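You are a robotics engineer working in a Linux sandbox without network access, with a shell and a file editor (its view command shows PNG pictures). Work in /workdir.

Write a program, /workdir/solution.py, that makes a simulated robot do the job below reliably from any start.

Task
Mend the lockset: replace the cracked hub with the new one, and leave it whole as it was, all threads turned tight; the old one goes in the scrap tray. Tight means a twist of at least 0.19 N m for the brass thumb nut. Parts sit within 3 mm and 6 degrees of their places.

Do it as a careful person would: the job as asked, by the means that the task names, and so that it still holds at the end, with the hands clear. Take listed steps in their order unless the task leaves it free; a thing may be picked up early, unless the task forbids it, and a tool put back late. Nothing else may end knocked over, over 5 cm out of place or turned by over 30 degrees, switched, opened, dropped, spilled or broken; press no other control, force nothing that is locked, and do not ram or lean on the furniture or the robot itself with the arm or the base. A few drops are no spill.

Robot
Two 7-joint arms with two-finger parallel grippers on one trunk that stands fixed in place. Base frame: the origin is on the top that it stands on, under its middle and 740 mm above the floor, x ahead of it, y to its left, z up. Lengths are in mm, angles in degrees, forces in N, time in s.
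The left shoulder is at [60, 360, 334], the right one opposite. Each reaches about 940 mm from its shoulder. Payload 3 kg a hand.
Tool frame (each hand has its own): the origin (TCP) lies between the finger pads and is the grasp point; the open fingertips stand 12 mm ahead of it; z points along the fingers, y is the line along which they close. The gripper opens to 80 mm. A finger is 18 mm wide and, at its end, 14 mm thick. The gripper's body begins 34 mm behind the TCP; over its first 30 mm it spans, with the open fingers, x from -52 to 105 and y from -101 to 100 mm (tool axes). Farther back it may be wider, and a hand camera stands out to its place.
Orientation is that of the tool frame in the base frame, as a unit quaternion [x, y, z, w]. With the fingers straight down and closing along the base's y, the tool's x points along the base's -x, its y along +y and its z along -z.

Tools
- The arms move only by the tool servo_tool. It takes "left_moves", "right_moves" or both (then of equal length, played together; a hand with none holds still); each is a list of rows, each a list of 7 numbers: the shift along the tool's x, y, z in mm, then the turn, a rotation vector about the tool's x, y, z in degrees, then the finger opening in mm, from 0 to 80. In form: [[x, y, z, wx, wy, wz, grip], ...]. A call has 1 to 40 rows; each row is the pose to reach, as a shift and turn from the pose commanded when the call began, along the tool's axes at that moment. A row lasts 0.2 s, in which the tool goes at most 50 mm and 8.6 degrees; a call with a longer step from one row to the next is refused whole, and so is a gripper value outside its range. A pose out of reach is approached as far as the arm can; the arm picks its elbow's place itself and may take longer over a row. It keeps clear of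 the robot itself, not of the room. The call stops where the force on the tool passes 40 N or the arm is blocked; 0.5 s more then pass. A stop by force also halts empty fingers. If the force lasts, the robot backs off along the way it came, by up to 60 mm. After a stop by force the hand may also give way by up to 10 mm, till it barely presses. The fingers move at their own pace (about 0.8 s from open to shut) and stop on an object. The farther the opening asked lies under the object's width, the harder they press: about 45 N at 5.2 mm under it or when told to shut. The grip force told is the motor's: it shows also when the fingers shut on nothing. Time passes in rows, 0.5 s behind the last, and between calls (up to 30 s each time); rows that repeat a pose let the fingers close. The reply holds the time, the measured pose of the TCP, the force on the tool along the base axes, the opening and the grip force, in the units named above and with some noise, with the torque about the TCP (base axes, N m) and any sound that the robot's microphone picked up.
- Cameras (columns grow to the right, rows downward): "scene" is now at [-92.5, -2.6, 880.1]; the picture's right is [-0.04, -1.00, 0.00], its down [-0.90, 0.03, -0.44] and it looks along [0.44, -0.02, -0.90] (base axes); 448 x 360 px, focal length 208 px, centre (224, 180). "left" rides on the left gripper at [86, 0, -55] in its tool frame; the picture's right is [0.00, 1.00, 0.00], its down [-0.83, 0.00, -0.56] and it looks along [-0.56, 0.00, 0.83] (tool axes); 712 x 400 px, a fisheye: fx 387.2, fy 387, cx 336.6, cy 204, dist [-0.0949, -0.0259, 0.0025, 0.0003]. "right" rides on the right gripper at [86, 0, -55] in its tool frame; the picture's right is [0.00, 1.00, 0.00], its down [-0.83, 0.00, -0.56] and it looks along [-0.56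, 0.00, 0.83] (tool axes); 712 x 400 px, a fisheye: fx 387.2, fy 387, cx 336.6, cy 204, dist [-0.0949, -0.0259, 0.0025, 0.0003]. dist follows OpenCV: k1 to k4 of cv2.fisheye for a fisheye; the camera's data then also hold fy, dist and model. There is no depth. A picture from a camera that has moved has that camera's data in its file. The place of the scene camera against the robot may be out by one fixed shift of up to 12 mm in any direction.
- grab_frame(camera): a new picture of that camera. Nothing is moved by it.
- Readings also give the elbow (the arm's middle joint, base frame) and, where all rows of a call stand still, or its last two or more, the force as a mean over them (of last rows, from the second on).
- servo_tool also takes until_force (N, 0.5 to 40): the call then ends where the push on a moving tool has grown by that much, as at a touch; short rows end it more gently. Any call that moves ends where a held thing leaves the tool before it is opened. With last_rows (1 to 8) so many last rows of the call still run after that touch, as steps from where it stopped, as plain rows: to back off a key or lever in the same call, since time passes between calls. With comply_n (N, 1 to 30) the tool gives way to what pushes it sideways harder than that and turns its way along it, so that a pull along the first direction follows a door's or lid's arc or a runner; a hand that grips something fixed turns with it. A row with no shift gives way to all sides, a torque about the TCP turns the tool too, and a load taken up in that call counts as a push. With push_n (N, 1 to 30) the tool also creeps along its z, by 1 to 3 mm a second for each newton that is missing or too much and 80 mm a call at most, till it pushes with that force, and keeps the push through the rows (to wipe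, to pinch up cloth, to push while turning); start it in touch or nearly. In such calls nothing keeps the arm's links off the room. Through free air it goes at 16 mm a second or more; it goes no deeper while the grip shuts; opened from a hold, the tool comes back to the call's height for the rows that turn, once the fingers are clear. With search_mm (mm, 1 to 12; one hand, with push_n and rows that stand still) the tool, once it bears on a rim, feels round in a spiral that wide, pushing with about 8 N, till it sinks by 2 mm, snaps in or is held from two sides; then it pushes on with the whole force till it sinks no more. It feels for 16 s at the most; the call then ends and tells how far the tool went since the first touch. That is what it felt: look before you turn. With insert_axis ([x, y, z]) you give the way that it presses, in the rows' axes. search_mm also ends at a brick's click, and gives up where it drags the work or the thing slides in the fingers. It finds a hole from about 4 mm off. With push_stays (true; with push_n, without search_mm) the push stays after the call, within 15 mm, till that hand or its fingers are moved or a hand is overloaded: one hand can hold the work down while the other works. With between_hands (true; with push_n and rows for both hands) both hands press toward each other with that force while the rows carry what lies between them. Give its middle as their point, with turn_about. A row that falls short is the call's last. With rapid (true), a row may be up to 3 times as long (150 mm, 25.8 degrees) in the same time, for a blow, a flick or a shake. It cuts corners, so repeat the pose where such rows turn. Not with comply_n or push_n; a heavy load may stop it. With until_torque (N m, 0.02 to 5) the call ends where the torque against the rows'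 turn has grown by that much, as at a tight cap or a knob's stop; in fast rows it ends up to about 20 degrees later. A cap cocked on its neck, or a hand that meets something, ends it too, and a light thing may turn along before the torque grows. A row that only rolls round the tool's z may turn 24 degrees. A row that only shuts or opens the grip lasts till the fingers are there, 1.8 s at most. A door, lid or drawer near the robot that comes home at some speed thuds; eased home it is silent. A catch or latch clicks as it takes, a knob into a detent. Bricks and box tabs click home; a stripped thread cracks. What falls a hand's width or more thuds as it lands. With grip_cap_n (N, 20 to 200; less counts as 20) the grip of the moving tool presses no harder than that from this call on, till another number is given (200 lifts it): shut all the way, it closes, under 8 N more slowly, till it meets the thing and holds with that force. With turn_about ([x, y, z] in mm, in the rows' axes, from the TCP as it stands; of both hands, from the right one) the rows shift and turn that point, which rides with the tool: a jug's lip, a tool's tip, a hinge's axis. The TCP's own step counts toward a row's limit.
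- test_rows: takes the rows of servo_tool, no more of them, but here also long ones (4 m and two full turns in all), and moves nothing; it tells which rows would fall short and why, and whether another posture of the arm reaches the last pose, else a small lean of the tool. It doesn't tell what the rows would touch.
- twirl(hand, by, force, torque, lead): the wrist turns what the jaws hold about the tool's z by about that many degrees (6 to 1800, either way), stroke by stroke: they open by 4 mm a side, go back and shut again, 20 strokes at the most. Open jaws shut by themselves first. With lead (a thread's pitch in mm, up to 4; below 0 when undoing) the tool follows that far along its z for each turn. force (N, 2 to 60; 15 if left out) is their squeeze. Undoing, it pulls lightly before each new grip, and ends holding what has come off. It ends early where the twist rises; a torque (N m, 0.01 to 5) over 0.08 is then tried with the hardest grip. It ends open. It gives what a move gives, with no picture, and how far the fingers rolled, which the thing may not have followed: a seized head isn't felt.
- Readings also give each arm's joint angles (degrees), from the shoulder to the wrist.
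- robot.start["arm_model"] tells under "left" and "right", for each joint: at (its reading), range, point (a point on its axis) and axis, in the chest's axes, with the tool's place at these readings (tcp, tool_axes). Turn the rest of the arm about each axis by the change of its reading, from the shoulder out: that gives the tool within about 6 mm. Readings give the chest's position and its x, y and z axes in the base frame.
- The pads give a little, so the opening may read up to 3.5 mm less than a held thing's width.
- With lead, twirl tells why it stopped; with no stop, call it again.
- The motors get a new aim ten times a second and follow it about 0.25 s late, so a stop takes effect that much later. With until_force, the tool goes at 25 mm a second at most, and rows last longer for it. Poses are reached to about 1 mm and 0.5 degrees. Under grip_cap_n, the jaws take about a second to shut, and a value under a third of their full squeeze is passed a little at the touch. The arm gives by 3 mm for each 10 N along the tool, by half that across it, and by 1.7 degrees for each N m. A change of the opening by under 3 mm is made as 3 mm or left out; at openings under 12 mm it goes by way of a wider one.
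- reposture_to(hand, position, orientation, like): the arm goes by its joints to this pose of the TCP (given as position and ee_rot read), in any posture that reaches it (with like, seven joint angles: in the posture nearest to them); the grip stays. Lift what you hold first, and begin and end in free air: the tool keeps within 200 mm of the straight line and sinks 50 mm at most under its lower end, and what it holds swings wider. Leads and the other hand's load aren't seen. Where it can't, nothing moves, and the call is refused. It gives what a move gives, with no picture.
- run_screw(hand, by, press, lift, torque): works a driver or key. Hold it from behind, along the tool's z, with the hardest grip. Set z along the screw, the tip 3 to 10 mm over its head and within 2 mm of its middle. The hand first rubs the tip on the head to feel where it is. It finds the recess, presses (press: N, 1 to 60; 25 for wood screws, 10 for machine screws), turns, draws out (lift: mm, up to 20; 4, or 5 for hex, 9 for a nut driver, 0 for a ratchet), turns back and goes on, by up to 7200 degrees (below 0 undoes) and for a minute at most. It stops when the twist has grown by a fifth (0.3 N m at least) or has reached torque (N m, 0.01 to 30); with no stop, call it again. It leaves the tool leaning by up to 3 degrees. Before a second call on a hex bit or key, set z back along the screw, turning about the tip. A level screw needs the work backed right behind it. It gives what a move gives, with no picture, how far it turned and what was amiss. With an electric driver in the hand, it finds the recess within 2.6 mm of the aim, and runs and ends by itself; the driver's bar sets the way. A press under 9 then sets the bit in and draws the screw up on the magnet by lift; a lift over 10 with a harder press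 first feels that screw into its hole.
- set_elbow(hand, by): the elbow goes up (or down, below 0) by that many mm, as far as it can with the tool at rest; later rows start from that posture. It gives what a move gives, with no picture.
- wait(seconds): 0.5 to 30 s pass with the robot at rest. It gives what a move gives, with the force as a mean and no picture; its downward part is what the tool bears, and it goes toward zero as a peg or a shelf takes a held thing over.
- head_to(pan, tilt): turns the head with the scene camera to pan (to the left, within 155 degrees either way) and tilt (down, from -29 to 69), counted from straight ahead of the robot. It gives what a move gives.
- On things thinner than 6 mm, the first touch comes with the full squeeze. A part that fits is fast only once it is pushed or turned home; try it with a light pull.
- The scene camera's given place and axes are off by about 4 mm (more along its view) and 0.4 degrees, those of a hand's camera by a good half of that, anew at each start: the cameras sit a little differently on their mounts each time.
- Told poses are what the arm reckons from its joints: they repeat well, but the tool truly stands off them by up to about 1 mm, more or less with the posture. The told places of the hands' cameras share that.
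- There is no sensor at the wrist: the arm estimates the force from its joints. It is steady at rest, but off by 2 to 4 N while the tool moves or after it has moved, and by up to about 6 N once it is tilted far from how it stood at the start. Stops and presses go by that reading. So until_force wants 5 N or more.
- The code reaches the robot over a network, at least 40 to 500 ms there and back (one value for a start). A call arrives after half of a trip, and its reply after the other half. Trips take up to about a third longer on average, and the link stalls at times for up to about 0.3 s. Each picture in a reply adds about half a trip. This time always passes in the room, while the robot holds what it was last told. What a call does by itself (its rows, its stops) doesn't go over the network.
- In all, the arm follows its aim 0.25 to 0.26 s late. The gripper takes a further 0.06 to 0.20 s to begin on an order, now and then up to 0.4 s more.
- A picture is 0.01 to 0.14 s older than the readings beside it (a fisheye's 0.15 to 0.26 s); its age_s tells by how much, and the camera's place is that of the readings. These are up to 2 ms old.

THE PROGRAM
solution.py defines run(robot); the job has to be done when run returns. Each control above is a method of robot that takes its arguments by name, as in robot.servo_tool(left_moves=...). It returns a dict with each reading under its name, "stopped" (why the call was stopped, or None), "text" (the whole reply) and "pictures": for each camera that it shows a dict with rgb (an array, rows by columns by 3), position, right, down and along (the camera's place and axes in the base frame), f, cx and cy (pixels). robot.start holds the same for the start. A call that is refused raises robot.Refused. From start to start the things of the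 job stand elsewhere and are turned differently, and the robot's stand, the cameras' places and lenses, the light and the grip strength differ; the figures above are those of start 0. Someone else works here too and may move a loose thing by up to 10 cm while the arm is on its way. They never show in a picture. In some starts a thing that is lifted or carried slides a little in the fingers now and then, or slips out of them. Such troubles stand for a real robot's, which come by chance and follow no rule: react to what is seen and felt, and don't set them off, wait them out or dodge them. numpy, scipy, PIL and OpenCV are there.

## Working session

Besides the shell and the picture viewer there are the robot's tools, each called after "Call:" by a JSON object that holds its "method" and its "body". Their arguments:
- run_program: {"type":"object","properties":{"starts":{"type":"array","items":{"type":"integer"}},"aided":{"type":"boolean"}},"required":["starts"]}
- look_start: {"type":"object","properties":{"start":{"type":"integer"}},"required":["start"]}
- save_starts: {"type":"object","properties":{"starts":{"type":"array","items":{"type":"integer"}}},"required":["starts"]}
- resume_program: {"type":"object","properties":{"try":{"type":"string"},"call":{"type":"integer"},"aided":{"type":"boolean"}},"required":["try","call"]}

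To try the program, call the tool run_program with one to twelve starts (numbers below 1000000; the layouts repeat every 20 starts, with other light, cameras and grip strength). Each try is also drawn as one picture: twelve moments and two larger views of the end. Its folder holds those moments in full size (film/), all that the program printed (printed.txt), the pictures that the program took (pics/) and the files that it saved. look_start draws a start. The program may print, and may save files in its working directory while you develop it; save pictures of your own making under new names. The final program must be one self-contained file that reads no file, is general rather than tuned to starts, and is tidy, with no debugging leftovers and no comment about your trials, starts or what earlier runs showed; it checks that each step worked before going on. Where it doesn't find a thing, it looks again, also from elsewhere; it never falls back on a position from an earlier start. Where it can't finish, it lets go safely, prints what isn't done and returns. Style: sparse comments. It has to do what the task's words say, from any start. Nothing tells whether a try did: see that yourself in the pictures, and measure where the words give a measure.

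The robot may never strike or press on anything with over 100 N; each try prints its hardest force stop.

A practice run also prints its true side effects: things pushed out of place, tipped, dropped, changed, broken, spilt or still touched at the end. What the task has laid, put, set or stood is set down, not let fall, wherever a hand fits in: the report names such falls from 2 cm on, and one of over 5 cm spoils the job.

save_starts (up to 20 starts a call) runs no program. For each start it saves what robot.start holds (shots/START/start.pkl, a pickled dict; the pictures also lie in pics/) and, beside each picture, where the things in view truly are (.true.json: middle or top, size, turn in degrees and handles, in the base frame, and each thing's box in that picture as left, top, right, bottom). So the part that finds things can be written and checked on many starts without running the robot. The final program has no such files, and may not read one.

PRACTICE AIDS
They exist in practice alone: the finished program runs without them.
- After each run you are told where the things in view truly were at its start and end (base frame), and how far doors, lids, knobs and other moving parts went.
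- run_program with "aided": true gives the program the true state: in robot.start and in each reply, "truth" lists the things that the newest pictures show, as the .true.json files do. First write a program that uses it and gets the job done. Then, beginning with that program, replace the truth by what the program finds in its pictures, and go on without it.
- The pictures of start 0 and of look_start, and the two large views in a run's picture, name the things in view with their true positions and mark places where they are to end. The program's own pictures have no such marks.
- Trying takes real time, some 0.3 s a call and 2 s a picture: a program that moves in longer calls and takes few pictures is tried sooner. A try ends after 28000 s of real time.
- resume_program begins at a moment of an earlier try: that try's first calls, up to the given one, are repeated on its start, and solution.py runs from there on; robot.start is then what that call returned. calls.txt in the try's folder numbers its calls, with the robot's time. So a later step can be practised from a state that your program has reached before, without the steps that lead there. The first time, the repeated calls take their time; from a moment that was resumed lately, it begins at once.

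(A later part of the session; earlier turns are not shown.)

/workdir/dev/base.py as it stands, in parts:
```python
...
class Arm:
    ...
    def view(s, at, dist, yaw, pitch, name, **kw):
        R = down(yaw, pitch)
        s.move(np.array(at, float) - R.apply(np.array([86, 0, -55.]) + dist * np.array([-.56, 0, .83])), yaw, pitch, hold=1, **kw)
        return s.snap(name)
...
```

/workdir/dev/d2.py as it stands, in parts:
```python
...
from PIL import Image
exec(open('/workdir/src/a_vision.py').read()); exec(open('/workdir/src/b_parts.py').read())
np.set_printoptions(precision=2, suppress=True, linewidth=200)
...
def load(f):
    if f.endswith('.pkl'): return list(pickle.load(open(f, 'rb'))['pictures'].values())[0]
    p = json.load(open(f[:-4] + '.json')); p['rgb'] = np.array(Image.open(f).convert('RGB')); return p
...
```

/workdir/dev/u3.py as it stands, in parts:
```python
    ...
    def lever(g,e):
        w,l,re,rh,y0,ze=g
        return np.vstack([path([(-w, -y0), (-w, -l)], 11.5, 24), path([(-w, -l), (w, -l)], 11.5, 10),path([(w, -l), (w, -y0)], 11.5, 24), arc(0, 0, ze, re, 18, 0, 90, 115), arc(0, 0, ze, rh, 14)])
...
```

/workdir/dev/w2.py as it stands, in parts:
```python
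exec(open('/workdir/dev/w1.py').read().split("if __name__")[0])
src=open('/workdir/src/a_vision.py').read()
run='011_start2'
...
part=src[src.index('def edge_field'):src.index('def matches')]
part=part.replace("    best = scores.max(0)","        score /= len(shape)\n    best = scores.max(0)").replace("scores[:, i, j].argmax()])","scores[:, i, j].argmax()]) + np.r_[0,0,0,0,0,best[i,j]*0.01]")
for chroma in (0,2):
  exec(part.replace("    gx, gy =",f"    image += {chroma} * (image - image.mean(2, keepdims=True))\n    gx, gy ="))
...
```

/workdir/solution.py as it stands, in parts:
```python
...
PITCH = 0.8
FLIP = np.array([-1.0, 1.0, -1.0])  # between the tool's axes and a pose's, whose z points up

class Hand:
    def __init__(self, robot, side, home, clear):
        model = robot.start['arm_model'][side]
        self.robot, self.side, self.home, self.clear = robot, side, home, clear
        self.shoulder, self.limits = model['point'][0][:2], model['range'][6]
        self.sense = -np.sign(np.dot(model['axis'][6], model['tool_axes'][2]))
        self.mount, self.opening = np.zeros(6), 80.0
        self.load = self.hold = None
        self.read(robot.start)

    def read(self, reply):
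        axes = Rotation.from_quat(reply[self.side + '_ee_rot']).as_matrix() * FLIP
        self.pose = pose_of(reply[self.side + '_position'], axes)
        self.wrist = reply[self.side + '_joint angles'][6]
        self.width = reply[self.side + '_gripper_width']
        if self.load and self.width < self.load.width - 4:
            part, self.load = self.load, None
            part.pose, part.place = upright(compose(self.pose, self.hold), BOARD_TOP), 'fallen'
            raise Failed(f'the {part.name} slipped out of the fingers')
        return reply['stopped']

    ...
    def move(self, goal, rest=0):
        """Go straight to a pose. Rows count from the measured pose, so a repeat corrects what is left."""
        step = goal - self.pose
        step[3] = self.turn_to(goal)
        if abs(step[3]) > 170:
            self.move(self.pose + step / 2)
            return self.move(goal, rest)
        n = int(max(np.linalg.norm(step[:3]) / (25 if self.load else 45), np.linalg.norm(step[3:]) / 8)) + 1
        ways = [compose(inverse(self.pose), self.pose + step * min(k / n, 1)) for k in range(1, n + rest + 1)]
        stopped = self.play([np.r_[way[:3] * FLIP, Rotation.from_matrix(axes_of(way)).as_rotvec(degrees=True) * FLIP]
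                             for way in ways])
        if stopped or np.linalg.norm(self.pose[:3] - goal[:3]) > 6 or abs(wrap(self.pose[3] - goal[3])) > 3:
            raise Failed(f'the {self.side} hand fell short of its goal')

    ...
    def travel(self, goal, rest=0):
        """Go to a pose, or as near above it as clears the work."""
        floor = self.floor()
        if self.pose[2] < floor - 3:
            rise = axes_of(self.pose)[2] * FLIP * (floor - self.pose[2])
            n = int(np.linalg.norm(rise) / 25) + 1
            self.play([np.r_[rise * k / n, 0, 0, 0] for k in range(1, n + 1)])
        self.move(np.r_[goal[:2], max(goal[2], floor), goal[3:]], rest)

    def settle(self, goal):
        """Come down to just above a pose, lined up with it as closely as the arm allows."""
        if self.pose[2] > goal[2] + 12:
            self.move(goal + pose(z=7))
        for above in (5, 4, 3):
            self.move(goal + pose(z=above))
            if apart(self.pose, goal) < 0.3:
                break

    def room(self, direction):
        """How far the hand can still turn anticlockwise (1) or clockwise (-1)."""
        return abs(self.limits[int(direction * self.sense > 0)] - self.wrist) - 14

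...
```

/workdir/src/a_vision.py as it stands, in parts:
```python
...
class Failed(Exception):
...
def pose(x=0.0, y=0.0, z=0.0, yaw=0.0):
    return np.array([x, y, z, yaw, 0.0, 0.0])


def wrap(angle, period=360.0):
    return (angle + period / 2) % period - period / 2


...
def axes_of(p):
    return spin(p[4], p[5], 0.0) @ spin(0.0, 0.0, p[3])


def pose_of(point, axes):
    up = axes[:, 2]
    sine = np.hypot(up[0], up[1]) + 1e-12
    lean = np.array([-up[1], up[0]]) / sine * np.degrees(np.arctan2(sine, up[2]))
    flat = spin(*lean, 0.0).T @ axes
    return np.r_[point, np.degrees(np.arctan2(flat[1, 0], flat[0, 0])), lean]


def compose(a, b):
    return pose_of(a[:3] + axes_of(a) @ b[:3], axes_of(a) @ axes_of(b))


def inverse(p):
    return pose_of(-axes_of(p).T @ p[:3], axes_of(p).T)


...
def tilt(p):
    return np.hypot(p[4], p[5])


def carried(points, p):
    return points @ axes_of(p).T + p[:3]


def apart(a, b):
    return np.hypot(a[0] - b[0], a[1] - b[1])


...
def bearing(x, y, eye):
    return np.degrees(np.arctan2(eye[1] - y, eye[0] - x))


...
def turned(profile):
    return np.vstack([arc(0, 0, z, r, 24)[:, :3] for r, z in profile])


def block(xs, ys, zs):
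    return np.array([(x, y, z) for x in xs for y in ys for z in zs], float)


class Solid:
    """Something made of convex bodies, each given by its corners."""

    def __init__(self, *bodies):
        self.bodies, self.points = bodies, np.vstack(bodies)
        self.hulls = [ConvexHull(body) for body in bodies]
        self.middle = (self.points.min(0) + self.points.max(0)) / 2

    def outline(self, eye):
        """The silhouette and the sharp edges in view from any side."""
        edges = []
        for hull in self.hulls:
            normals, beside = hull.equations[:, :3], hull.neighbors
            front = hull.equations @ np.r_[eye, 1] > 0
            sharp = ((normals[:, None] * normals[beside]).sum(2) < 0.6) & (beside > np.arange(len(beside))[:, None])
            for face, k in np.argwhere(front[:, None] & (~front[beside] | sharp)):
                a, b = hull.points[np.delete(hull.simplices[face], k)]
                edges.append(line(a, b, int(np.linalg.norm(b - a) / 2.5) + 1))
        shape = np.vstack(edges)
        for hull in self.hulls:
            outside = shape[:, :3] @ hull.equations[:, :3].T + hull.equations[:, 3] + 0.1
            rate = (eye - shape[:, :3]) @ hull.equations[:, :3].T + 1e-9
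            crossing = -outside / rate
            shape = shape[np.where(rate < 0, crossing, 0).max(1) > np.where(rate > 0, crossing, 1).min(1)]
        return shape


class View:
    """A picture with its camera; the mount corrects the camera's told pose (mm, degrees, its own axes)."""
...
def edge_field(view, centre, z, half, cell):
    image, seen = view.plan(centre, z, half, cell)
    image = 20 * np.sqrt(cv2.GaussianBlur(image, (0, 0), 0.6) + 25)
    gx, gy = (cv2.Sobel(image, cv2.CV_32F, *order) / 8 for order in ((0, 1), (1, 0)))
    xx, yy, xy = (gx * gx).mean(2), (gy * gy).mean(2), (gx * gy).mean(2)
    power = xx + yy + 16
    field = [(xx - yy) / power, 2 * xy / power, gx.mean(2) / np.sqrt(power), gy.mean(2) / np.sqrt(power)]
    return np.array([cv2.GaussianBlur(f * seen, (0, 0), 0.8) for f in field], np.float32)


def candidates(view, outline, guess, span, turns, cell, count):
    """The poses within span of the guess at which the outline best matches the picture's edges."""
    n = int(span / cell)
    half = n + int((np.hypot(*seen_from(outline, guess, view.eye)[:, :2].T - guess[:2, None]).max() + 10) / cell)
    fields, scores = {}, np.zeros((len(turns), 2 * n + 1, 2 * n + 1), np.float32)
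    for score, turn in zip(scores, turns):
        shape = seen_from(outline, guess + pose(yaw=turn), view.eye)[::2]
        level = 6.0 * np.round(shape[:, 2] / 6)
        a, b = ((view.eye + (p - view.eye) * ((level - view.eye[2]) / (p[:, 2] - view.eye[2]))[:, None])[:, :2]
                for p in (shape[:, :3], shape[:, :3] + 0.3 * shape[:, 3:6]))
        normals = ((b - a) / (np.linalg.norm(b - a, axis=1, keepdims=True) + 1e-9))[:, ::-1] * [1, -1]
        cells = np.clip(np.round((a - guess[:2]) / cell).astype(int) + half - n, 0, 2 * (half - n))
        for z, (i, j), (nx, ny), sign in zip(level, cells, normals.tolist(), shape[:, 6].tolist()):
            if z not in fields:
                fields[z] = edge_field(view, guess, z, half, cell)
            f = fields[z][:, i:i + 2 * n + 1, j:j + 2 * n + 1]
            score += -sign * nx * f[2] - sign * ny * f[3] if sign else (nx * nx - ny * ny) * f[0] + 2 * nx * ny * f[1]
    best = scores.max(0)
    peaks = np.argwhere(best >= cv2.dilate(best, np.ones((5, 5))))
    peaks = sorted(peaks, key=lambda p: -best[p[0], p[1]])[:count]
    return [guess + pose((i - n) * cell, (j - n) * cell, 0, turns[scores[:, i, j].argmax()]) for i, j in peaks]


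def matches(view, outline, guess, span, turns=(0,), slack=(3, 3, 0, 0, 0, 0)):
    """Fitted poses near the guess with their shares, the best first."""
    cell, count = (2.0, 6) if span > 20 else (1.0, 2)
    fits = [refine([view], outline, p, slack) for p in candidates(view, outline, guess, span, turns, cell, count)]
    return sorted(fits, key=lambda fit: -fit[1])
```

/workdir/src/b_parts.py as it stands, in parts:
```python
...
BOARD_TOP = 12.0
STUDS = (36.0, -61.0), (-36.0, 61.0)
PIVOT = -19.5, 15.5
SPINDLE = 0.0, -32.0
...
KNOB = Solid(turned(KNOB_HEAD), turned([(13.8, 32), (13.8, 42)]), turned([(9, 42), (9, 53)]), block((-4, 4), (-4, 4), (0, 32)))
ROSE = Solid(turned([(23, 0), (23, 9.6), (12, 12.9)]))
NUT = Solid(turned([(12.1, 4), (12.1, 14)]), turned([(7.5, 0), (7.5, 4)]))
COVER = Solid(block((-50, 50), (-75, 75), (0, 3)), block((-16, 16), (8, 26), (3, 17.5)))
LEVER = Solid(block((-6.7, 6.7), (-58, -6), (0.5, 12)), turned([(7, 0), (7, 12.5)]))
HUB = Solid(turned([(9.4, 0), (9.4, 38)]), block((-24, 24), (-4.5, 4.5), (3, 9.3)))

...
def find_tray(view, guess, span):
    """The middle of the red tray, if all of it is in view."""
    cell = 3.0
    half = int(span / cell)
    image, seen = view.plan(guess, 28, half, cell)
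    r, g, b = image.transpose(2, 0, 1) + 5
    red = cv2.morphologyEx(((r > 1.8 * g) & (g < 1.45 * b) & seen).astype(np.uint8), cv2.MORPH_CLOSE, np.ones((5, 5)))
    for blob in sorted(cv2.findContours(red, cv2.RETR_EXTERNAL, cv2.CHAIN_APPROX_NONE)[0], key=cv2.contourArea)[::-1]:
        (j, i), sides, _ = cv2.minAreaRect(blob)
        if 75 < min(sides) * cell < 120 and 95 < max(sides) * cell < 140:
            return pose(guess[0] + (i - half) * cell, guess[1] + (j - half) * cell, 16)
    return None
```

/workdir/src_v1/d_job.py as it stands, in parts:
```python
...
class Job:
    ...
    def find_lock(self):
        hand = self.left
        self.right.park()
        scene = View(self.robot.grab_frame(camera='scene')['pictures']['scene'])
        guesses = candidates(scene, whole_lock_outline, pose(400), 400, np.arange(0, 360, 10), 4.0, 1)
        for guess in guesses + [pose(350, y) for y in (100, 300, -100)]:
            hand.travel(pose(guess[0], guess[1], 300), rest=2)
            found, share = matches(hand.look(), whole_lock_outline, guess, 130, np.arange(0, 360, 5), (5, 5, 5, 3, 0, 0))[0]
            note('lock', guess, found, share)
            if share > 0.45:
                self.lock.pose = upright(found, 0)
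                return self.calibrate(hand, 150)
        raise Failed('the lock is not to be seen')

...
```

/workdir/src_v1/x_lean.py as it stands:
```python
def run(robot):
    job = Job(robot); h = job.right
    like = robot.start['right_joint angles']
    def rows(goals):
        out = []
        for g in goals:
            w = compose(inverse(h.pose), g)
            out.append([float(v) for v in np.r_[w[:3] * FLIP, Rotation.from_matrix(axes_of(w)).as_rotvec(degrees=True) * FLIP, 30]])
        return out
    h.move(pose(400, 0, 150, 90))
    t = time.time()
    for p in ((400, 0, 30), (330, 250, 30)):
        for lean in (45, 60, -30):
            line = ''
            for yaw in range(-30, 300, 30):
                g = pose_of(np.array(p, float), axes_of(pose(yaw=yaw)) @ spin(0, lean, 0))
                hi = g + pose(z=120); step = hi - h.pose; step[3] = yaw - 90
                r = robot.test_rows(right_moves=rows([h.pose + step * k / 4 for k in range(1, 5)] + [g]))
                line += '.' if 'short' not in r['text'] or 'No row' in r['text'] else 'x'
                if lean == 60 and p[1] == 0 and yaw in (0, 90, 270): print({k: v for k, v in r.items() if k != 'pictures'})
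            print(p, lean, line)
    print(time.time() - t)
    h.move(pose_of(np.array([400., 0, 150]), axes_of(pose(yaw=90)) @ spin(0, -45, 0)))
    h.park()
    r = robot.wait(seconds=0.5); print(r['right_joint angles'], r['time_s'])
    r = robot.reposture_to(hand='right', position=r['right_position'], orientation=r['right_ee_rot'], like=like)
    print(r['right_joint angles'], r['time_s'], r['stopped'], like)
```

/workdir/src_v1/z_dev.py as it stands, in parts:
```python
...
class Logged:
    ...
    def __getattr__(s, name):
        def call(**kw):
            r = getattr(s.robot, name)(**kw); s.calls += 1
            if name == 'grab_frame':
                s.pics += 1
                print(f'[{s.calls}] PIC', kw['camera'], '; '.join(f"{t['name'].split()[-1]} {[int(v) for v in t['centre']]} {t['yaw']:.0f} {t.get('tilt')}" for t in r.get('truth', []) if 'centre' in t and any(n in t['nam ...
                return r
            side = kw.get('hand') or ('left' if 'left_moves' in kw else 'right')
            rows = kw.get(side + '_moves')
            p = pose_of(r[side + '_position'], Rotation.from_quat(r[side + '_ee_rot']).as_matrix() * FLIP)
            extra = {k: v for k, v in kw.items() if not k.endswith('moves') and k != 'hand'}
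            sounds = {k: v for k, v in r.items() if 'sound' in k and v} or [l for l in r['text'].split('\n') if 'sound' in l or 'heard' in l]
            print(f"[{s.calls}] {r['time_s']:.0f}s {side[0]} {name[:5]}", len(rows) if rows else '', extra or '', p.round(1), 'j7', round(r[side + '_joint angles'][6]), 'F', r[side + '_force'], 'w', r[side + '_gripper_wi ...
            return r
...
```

```bash
cd /workdir; python - <<'E'
s=open('src/a_vision.py').read()
s=s.replace("    gx, gy = (cv2.Sobel","    image += 1.5 * (image - image.mean(2, keepdims=True))\n    gx, gy = (cv2.Sobel")
s=s.replace("    best = scores.max(0)","        score /= len(shape)\n    best = scores.max(0)")
open('src/a_vision.py','w').write(s)
s=open('src/b_parts.py').read()
s=s.replace('''HUB = Solid(''','''STAND = Solid(turned([(23.8, 0), (23.8, 36)]))
TRAY = Solid(block((-55, 55), (-45, 45), (-4, 0)), *walls(55, 45, 6, 18))
CASE = Solid(block((-170, 170), (-400, 400), (0, BOARD_TOP)), block((-50, 50), (-75, 75), (0, 16)), *walls(50, 75, 3, 40),
             *walls(62, 87, 12, 20), block((-40, 42), (55, 92), (0, 36)),
             *(turned([(5, 0), (3, 55)]) + [x, y, 0] for x, y in STUDS))
HUB = Solid(''')
open('src/b_parts.py','w').write(s)
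s=open('src/a_vision.py').read()
s=s.replace('''class Solid:''','''def walls(x, y, thick, top):
    return [body for s in (1, -1) for body in (block((s * x, s * (x - thick)), (-y, y), (0, top)),
                                               block((-x, x), (s * y, s * (y - thick)), (0, top)))]


class Solid:''')
open('src/a_vision.py','w').write(s)
s=open('src/b_parts.py').read()
s=s.replace('''        (j, i), sides, _ = cv2.minAreaRect(blob)''','''        (j, i), sides, angle = cv2.minAreaRect(blob)''')
s=s.replace('''            return pose(guess[0] + (i - half) * cell, guess[1] + (j - half) * cell, 16)''','''            return pose(guess[0] + (i - half) * cell, guess[1] + (j - half) * cell, 16, 90 * (sides[0] > sides[1]) - angle)''')
s=s.replace('"""The middle of the red tray, if all of it is in view."""','"""The pose of the red tray, if all of it is in view."""')
open('src/b_parts.py','w').write(s)
E
cat > src/c_bench.py <<'E'
class Thing:
    """Something to be found. period is its symmetry in degrees (0: round), over the hand's pose for a close look."""

    def __init__(self, name, outline=None, period=0, over=pose(), solid=None):
        self.name, self.outline, self.period, self.over, self.solid = name, outline, period, over, solid
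        self.pose = None

    def fits(self, view, guess, span, swing):
        turns = np.arange(-swing, swing + 1, 5) if self.period else (0,)
        return matches(view, self.outline, guess, span, turns, (3, 3, 0, 3 if self.period else 0, 0, 0))


class Part(Thing):
    """A part of the lock. It has a seat into which it goes by depth, a width between the fingers and a gap for them,
    the room it needs on the board, and leans at which it may come to rest. Its place is one of
    lock, hand, board, stand, tray and astray."""

    def __init__(self, name, outline, period, grip, solid, seat, depth, width, gap, room, leans):
        super().__init__(name, outline, period, grip, solid)
        self.seat, self.depth, self.width, self.gap, self.room = seat, depth, width, gap, room
        self.rests = [self.rest(lean) for lean in ((0, 0), *leans)]
        self.grips = [(grip + pose(yaw=yaw), width, gap) for yaw in range(0, 360, 180 if period == 360 else 30)]
        self.place, self.spot = 'lock', None

    def rest(self, lean):
        leant = np.r_[0, 0, 0, 0, lean]
        return leant - pose(*self.middle(leant)[:2], carried(self.solid.points, leant)[:, 2].min())

    def middle(self, p):
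        return carried(self.solid.middle, p)


class Relief:
    """The heights of everything round the lock, in cells of 2 mm."""

    def __init__(self, lock, things):
        self.origin = inverse(compose(lock, pose(-400, -600)))
        x, y = np.mgrid[-400:400:2, -600:600:2]
        leaflet = np.clip((x - 182) * 1.4, 0, 270) * (np.abs(y) < 270)
        self.heights = np.where(y < -440, 90, leaflet).astype(np.float32)
        bodies = [carried(body, compose(self.origin, thing.pose)) for thing in things for body in thing.solid.bodies]
        for body in sorted(bodies, key=lambda b: b[:, 2].max()):
            cv2.fillConvexPoly(self.heights, cv2.convexHull(np.round(body[:, 1::-1] / 2).astype(np.int32)), body[:, 2].max())
        self.heights = cv2.dilate(self.heights, np.ones((3, 3)))

    def clearance(self, points):
        cells = np.round(carried(points, self.origin)[..., :2] / 2).astype(int)
        i, j = np.clip(cells, 0, np.array(self.heights.shape) - 1).T
        return np.min(points[..., 2] - self.heights[i, j])


class Bench:
    """What is on the work board, and where it was last seen."""

    def __init__(self):
        side, flipped = (90, 0), (179, 0)
        self.lock = Thing('lock', whole_lock_outline, 360, pose(0, -15, 125, 90), CASE)
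        self.stand = Thing('stand', stand_outline, solid=STAND)
        self.tray = Thing('tray', solid=TRAY)
        self.knob = Part('knob', knob_outline, 0, pose(z=68.5), KNOB, seat=pose(*SPINDLE, 23.5), depth=30.5,
                         width=53, gap=76, room=(60, 60), leans=[(67, 0)])
        self.rose = Part('rose', rose_outline, 0, pose(z=14, yaw=90), ROSE, seat=pose(*SPINDLE, 43), depth=11,
                         width=45.2, gap=58, room=(48, 30), leans=[side, flipped])
        self.nuts = [Part('nut', nut_outline, 0, pose(z=14.5, yaw=90), NUT, seat=pose(*stud, 43), depth=7,
                          width=23.9, gap=33, room=(36, 24), leans=[side, flipped]) for stud in STUDS]
        self.cover = Part('cover', cover_outline, 360, pose(0, 17, 17, 180), COVER, seat=pose(z=40), depth=15,
                          width=17.8, gap=32, room=(58, 83), leans=[(0, 14), (0, -14), (10, 0), (-10, 0)])
        self.lever = Part('lever', lever_outline, 360, pose(0, -13, 15, 90), LEVER, seat=pose(*PIVOT, 26), depth=12.5,
                          width=13.3, gap=22, room=(30, 44), leans=[(0, 90)])
        self.lever.grips += [(pose(0, -25.5, 12, yaw), 65, 78) for yaw in (0, 180)]
        self.old_hub, self.new_hub = (Part(name, hub_outline, 180, pose(z=36, yaw=90), HUB, seat=pose(*SPINDLE, 16), depth=9,
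                                           width=18.5, gap=32, room=(45, 45), leans=[side])
                                      for name in ('cracked hub', 'new hub'))
        self.new_hub.place = 'board'
        self.parts = [self.cover, self.lever, self.rose, *self.nuts, self.old_hub, self.new_hub, self.knob]

    def seat(self, part):
        return compose(self.lock.pose, part.seat)

    def known(self, without=None):
        things = [self.lock, self.stand, self.tray] + [p for p in self.parts if p.place not in ('hand', 'astray')]
        return [thing for thing in things if thing.pose is not None and thing is not without]

    def relief(self, without=None):
        return Relief(pose() if self.lock.pose is None else self.lock.pose, self.known(without))

    def shift(self, lock):
        """Take a new pose of the lock, and with it of everything else on the board."""
        change = compose(lock, inverse(self.lock.pose))
        for thing in self.known():
            thing.pose = compose(change, thing.pose)

    def in_tray(self, part):
        x, y, z = carried(part.middle(part.pose), inverse(self.tray.pose))
        return abs(x) < 46 and abs(y) < 36 and z < 23

    def free_spots(self, part, hands, blocked=()):
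        """Places on the board that the hands reach, with room for the part and the fingers; the nearest first."""
        taken = [(thing.pose[:3], room) for thing, room in ((self.lock, (66, 92)), (self.tray, (72, 72)), (self.stand, (60, 60)))
                 if thing.pose is not None]
        for other in self.parts:
            if other is not part and other.place == 'board' and other.pose is not None:
                taken.append((other.middle(other.pose), other.room))
            elif other is not part and other.spot is not None:
                taken.append((other.spot, other.room))
        taken += [(point, part.room) for point in blocked]
        taken = [(carried(point, inverse(self.lock.pose)), np.add(room, part.room)) for point, room in taken]
        spots = []
        for x, y in sorted(((x, y) for x in range(-136, 121, 4) for y in range(-320, 321, 8)), key=lambda p: np.hypot(*p)):
            if all(abs(x - p[0]) >= room[0] or abs(y - p[1]) >= room[1] for p, room in taken):
                spot = carried(np.array([x, y, BOARD_TOP]), self.lock.pose)
                if all(hand.reaches(spot, 25) for hand in hands) and all(apart(spot, other) > 70 for other in spots):
                    spots.append(spot)
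        return spots[:6]


E
cat > src/c_hand.py <<'E'
PITCH = 0.8
FLIP = np.array([-1.0, 1.0, -1.0])  # between the tool's axes and a pose's, whose z points up


def patch(xs, ys, z):
    return block(*(np.linspace(a, b, int((b - a) / 6) + 2) for a, b in (xs, ys)), (z,))


# The undersides of the gripper's body, its camera and the wrist, with a margin.
PALM = np.vstack([patch((-52, 52), (-101, 101), 32), patch((-106, -52), (-30, 30), 47),
                  *(turned([(r, z)]) for r, z in ((55, 70), (60, 100), (65, 130), (70, 160), (80, 200)))])


class Hand:
    def __init__(self, robot, bench, side, home, height):
        model = robot.start['arm_model'][side]
        self.robot, self.bench, self.side, self.home, self.height = robot, bench, side, home, height
        self.shoulder, self.limits = model['point'][0][:2], model['range'][6]
        self.sense = -np.sign(np.dot(model['axis'][6], model['tool_axes'][2]))
        self.mount, self.calibrated, self.opening = np.zeros(6), False, 80.0
        self.load = self.hold = self.span = None
        self.read(robot.start)

    def read(self, reply):
        axes = Rotation.from_quat(reply[self.side + '_ee_rot']).as_matrix() * FLIP
        self.pose = pose_of(reply[self.side + '_position'], axes)
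        self.wrist = reply[self.side + '_joint angles'][6]
        self.width = reply[self.side + '_gripper_width']
        if self.load and self.width < self.span - 4:
            part, self.load = self.load, None
            part.pose, part.place = compose(self.pose, self.hold), 'astray'
            raise Failed(f'the {part.name} slipped out of the fingers')
        return reply['stopped']

    def moves(self, rows):
        return {self.side + '_moves': [[float(v) for v in (*row, self.opening)] for row in rows]}

    def play(self, rows, **options):
        return self.read(self.robot.servo_tool(**self.moves(rows), **options))

    def look(self):
        return View(self.robot.grab_frame(camera=self.side)['pictures'][self.side], self.mount)

    def grip(self, opening):
        self.opening = opening
        self.play([np.zeros(6)])

    def take(self, part, hold):
        self.load, self.hold, self.span, part.place = part, hold, self.width, 'hand'

    def release(self, place):
        part, self.load = self.load, None
        part.pose, part.place = compose(self.pose, self.hold), place
        self.grip(min(max(part.gap, self.width + 9), 80))

    def reaches(self, point, margin=0):
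        return 290 + margin < apart(point, self.shoulder) < 745 - margin

    def within_reach(self, p):
        distance = apart(p, self.shoulder)
        return p + pose(*(p[:2] - self.shoulder) * (np.clip(distance, 300, 740) / distance - 1))

    def shape(self, opening):
        """Points on the hand's underside, in its own frame."""
        finger = np.vstack([patch((-9, 9), (opening / 2, opening / 2 + 14), -12),
                            patch((-9, 9), (opening / 2 + 14, opening / 2 + 20), 8)])
        return np.vstack([finger, finger * [1, -1, 1], PALM])

    def floor(self, poses):
        """The least height at which the hand and its load pass over the work at these poses."""
        points, relief = self.shape(self.width), self.bench.relief()
        if self.load:
            corners = carried(self.load.solid.points, self.hold)
            points = np.vstack([points, *(corners + (corners.mean(0) - corners) * k / 8 for k in range(8))])
        return max(self.height, *(p[2] - relief.clearance(carried(points, p)) + 11 for p in poses))

    def step_to(self, goal):
        """The way to a pose, by the turn that the wrist has room for."""
        step = goal - self.pose
        swing = wrap(bearing(*self.shoulder, goal) - bearing(*self.shoulder, self.pose))
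        turns = wrap(step[3]) + np.array([0, -360, 360])
        step[3] = turns[np.argmin(np.abs(self.wrist + self.sense * (turns - swing) - np.mean(self.limits)))]
        return step

    def row(self, p):
        way = compose(inverse(self.pose), p)
        return np.r_[way[:3] * FLIP, Rotation.from_matrix(axes_of(way)).as_rotvec(degrees=True) * FLIP]

    def can_go(self, goal):
        step = self.step_to(np.r_[goal[:2], self.floor([goal]), goal[3:]])
        rows = [self.row(self.pose + step * k / 8) for k in range(1, 9)] + [self.row(goal)]
        return 'every row is in reach' in self.robot.test_rows(**self.moves(rows))['text']

    def move(self, goal, rest=0):
        """Go straight to a pose. Rows count from the measured pose, so a repeat corrects what is left."""
        step = self.step_to(goal)
        turn = np.linalg.norm(step[3:]) + 0.4 * tilt(step)
        if turn + tilt(step) > 170:
            self.move(self.pose + step / 2)
            return self.move(goal, rest)
        n = int(max(np.linalg.norm(step[:3]) / (25 if self.load else 45), turn / 8)) + 1
        stopped = self.play([self.row(self.pose + step * min(k / n, 1)) for k in range(1, n + rest + 1)])
        miss = self.row(goal)
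        if stopped or np.linalg.norm(miss[:3]) > 6 or np.linalg.norm(miss[3:]) > 3:
            raise Failed(f'the {self.side} hand fell short of its goal')

    def down(self):
        return -axes_of(self.pose)[2] * FLIP

    def glide(self, z, force, creep=0):
        """Go slowly up or down to a height, slower still over the last mm, and tell whether a touch ended it."""
        way = self.pose[2] - z
        creep = np.clip(creep, 0, max(way, 0))
        n = min(int(abs(way - creep) / 5) + 1, 30)
        depths = np.r_[np.linspace(0, way - creep, n + 1)[1:], np.linspace(way - creep, way, int(creep / 1.7) + 1)[1:]]
        return bool(self.play([np.r_[self.down() * depth, 0, 0, 0] for depth in depths], until_force=force))

    def rise(self, z):
        if self.pose[2] < z - 3:
            n = int((z - self.pose[2]) / 25) + 1
            self.play([self.row(self.pose + pose(z=(z - self.pose[2]) * k / n)) for k in range(1, n + 1)])

    def travel(self, goal, rest=0):
        """Go to a pose, or as near above it as clears the work."""
        step = self.step_to(goal)
        floor = self.floor([self.pose + step * k / 24 for k in range(25)])
        end = np.r_[goal[:2], max(goal[2], self.floor([goal])), goal[3:]]
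        self.rise(floor)
        if end[2] < floor - 3:
            self.move(np.r_[goal[:2], floor, goal[3:]])
        self.move(end, rest)

    def settle(self, goal):
        """Come down to just above a pose, lined up with it as closely as the arm allows."""
        if self.pose[2] > goal[2] + 12:
            self.move(goal + pose(z=7))
        for above in (5, 4, 3):
            self.move(goal + pose(z=above))
            if apart(self.pose, goal) < 0.3:
                break

    def push(self, rows=(np.zeros(6),) * 6, **options):
        self.play(rows, push_n=12, insert_axis=self.down().tolist(), **options)

    def room(self, direction):
        """How far the hand can still turn anticlockwise (1) or clockwise (-1)."""
        return abs(self.limits[int(direction * self.sense > 0)] - self.wrist) - 14

    def roll(self, by, opening, lead=0.0, **options):
        n = int(abs(by) / 23.5) + 1
        first = int(opening == self.opening)
        self.opening = opening
        return self.play([np.array([0, 0, -lead / 360, 0, 0, -1]) * by * k / n for k in range(first, n + 1)], **options)

    def twirl(self, **options):
        return self.read(self.robot.twirl(hand=self.side, force=30, **options)) or ''

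    def park(self):
        self.travel(pose(self.shoulder[0] + 420, self.shoulder[1] * 1.4, 335, self.home / 3))


E
```

```text
(no output)
```

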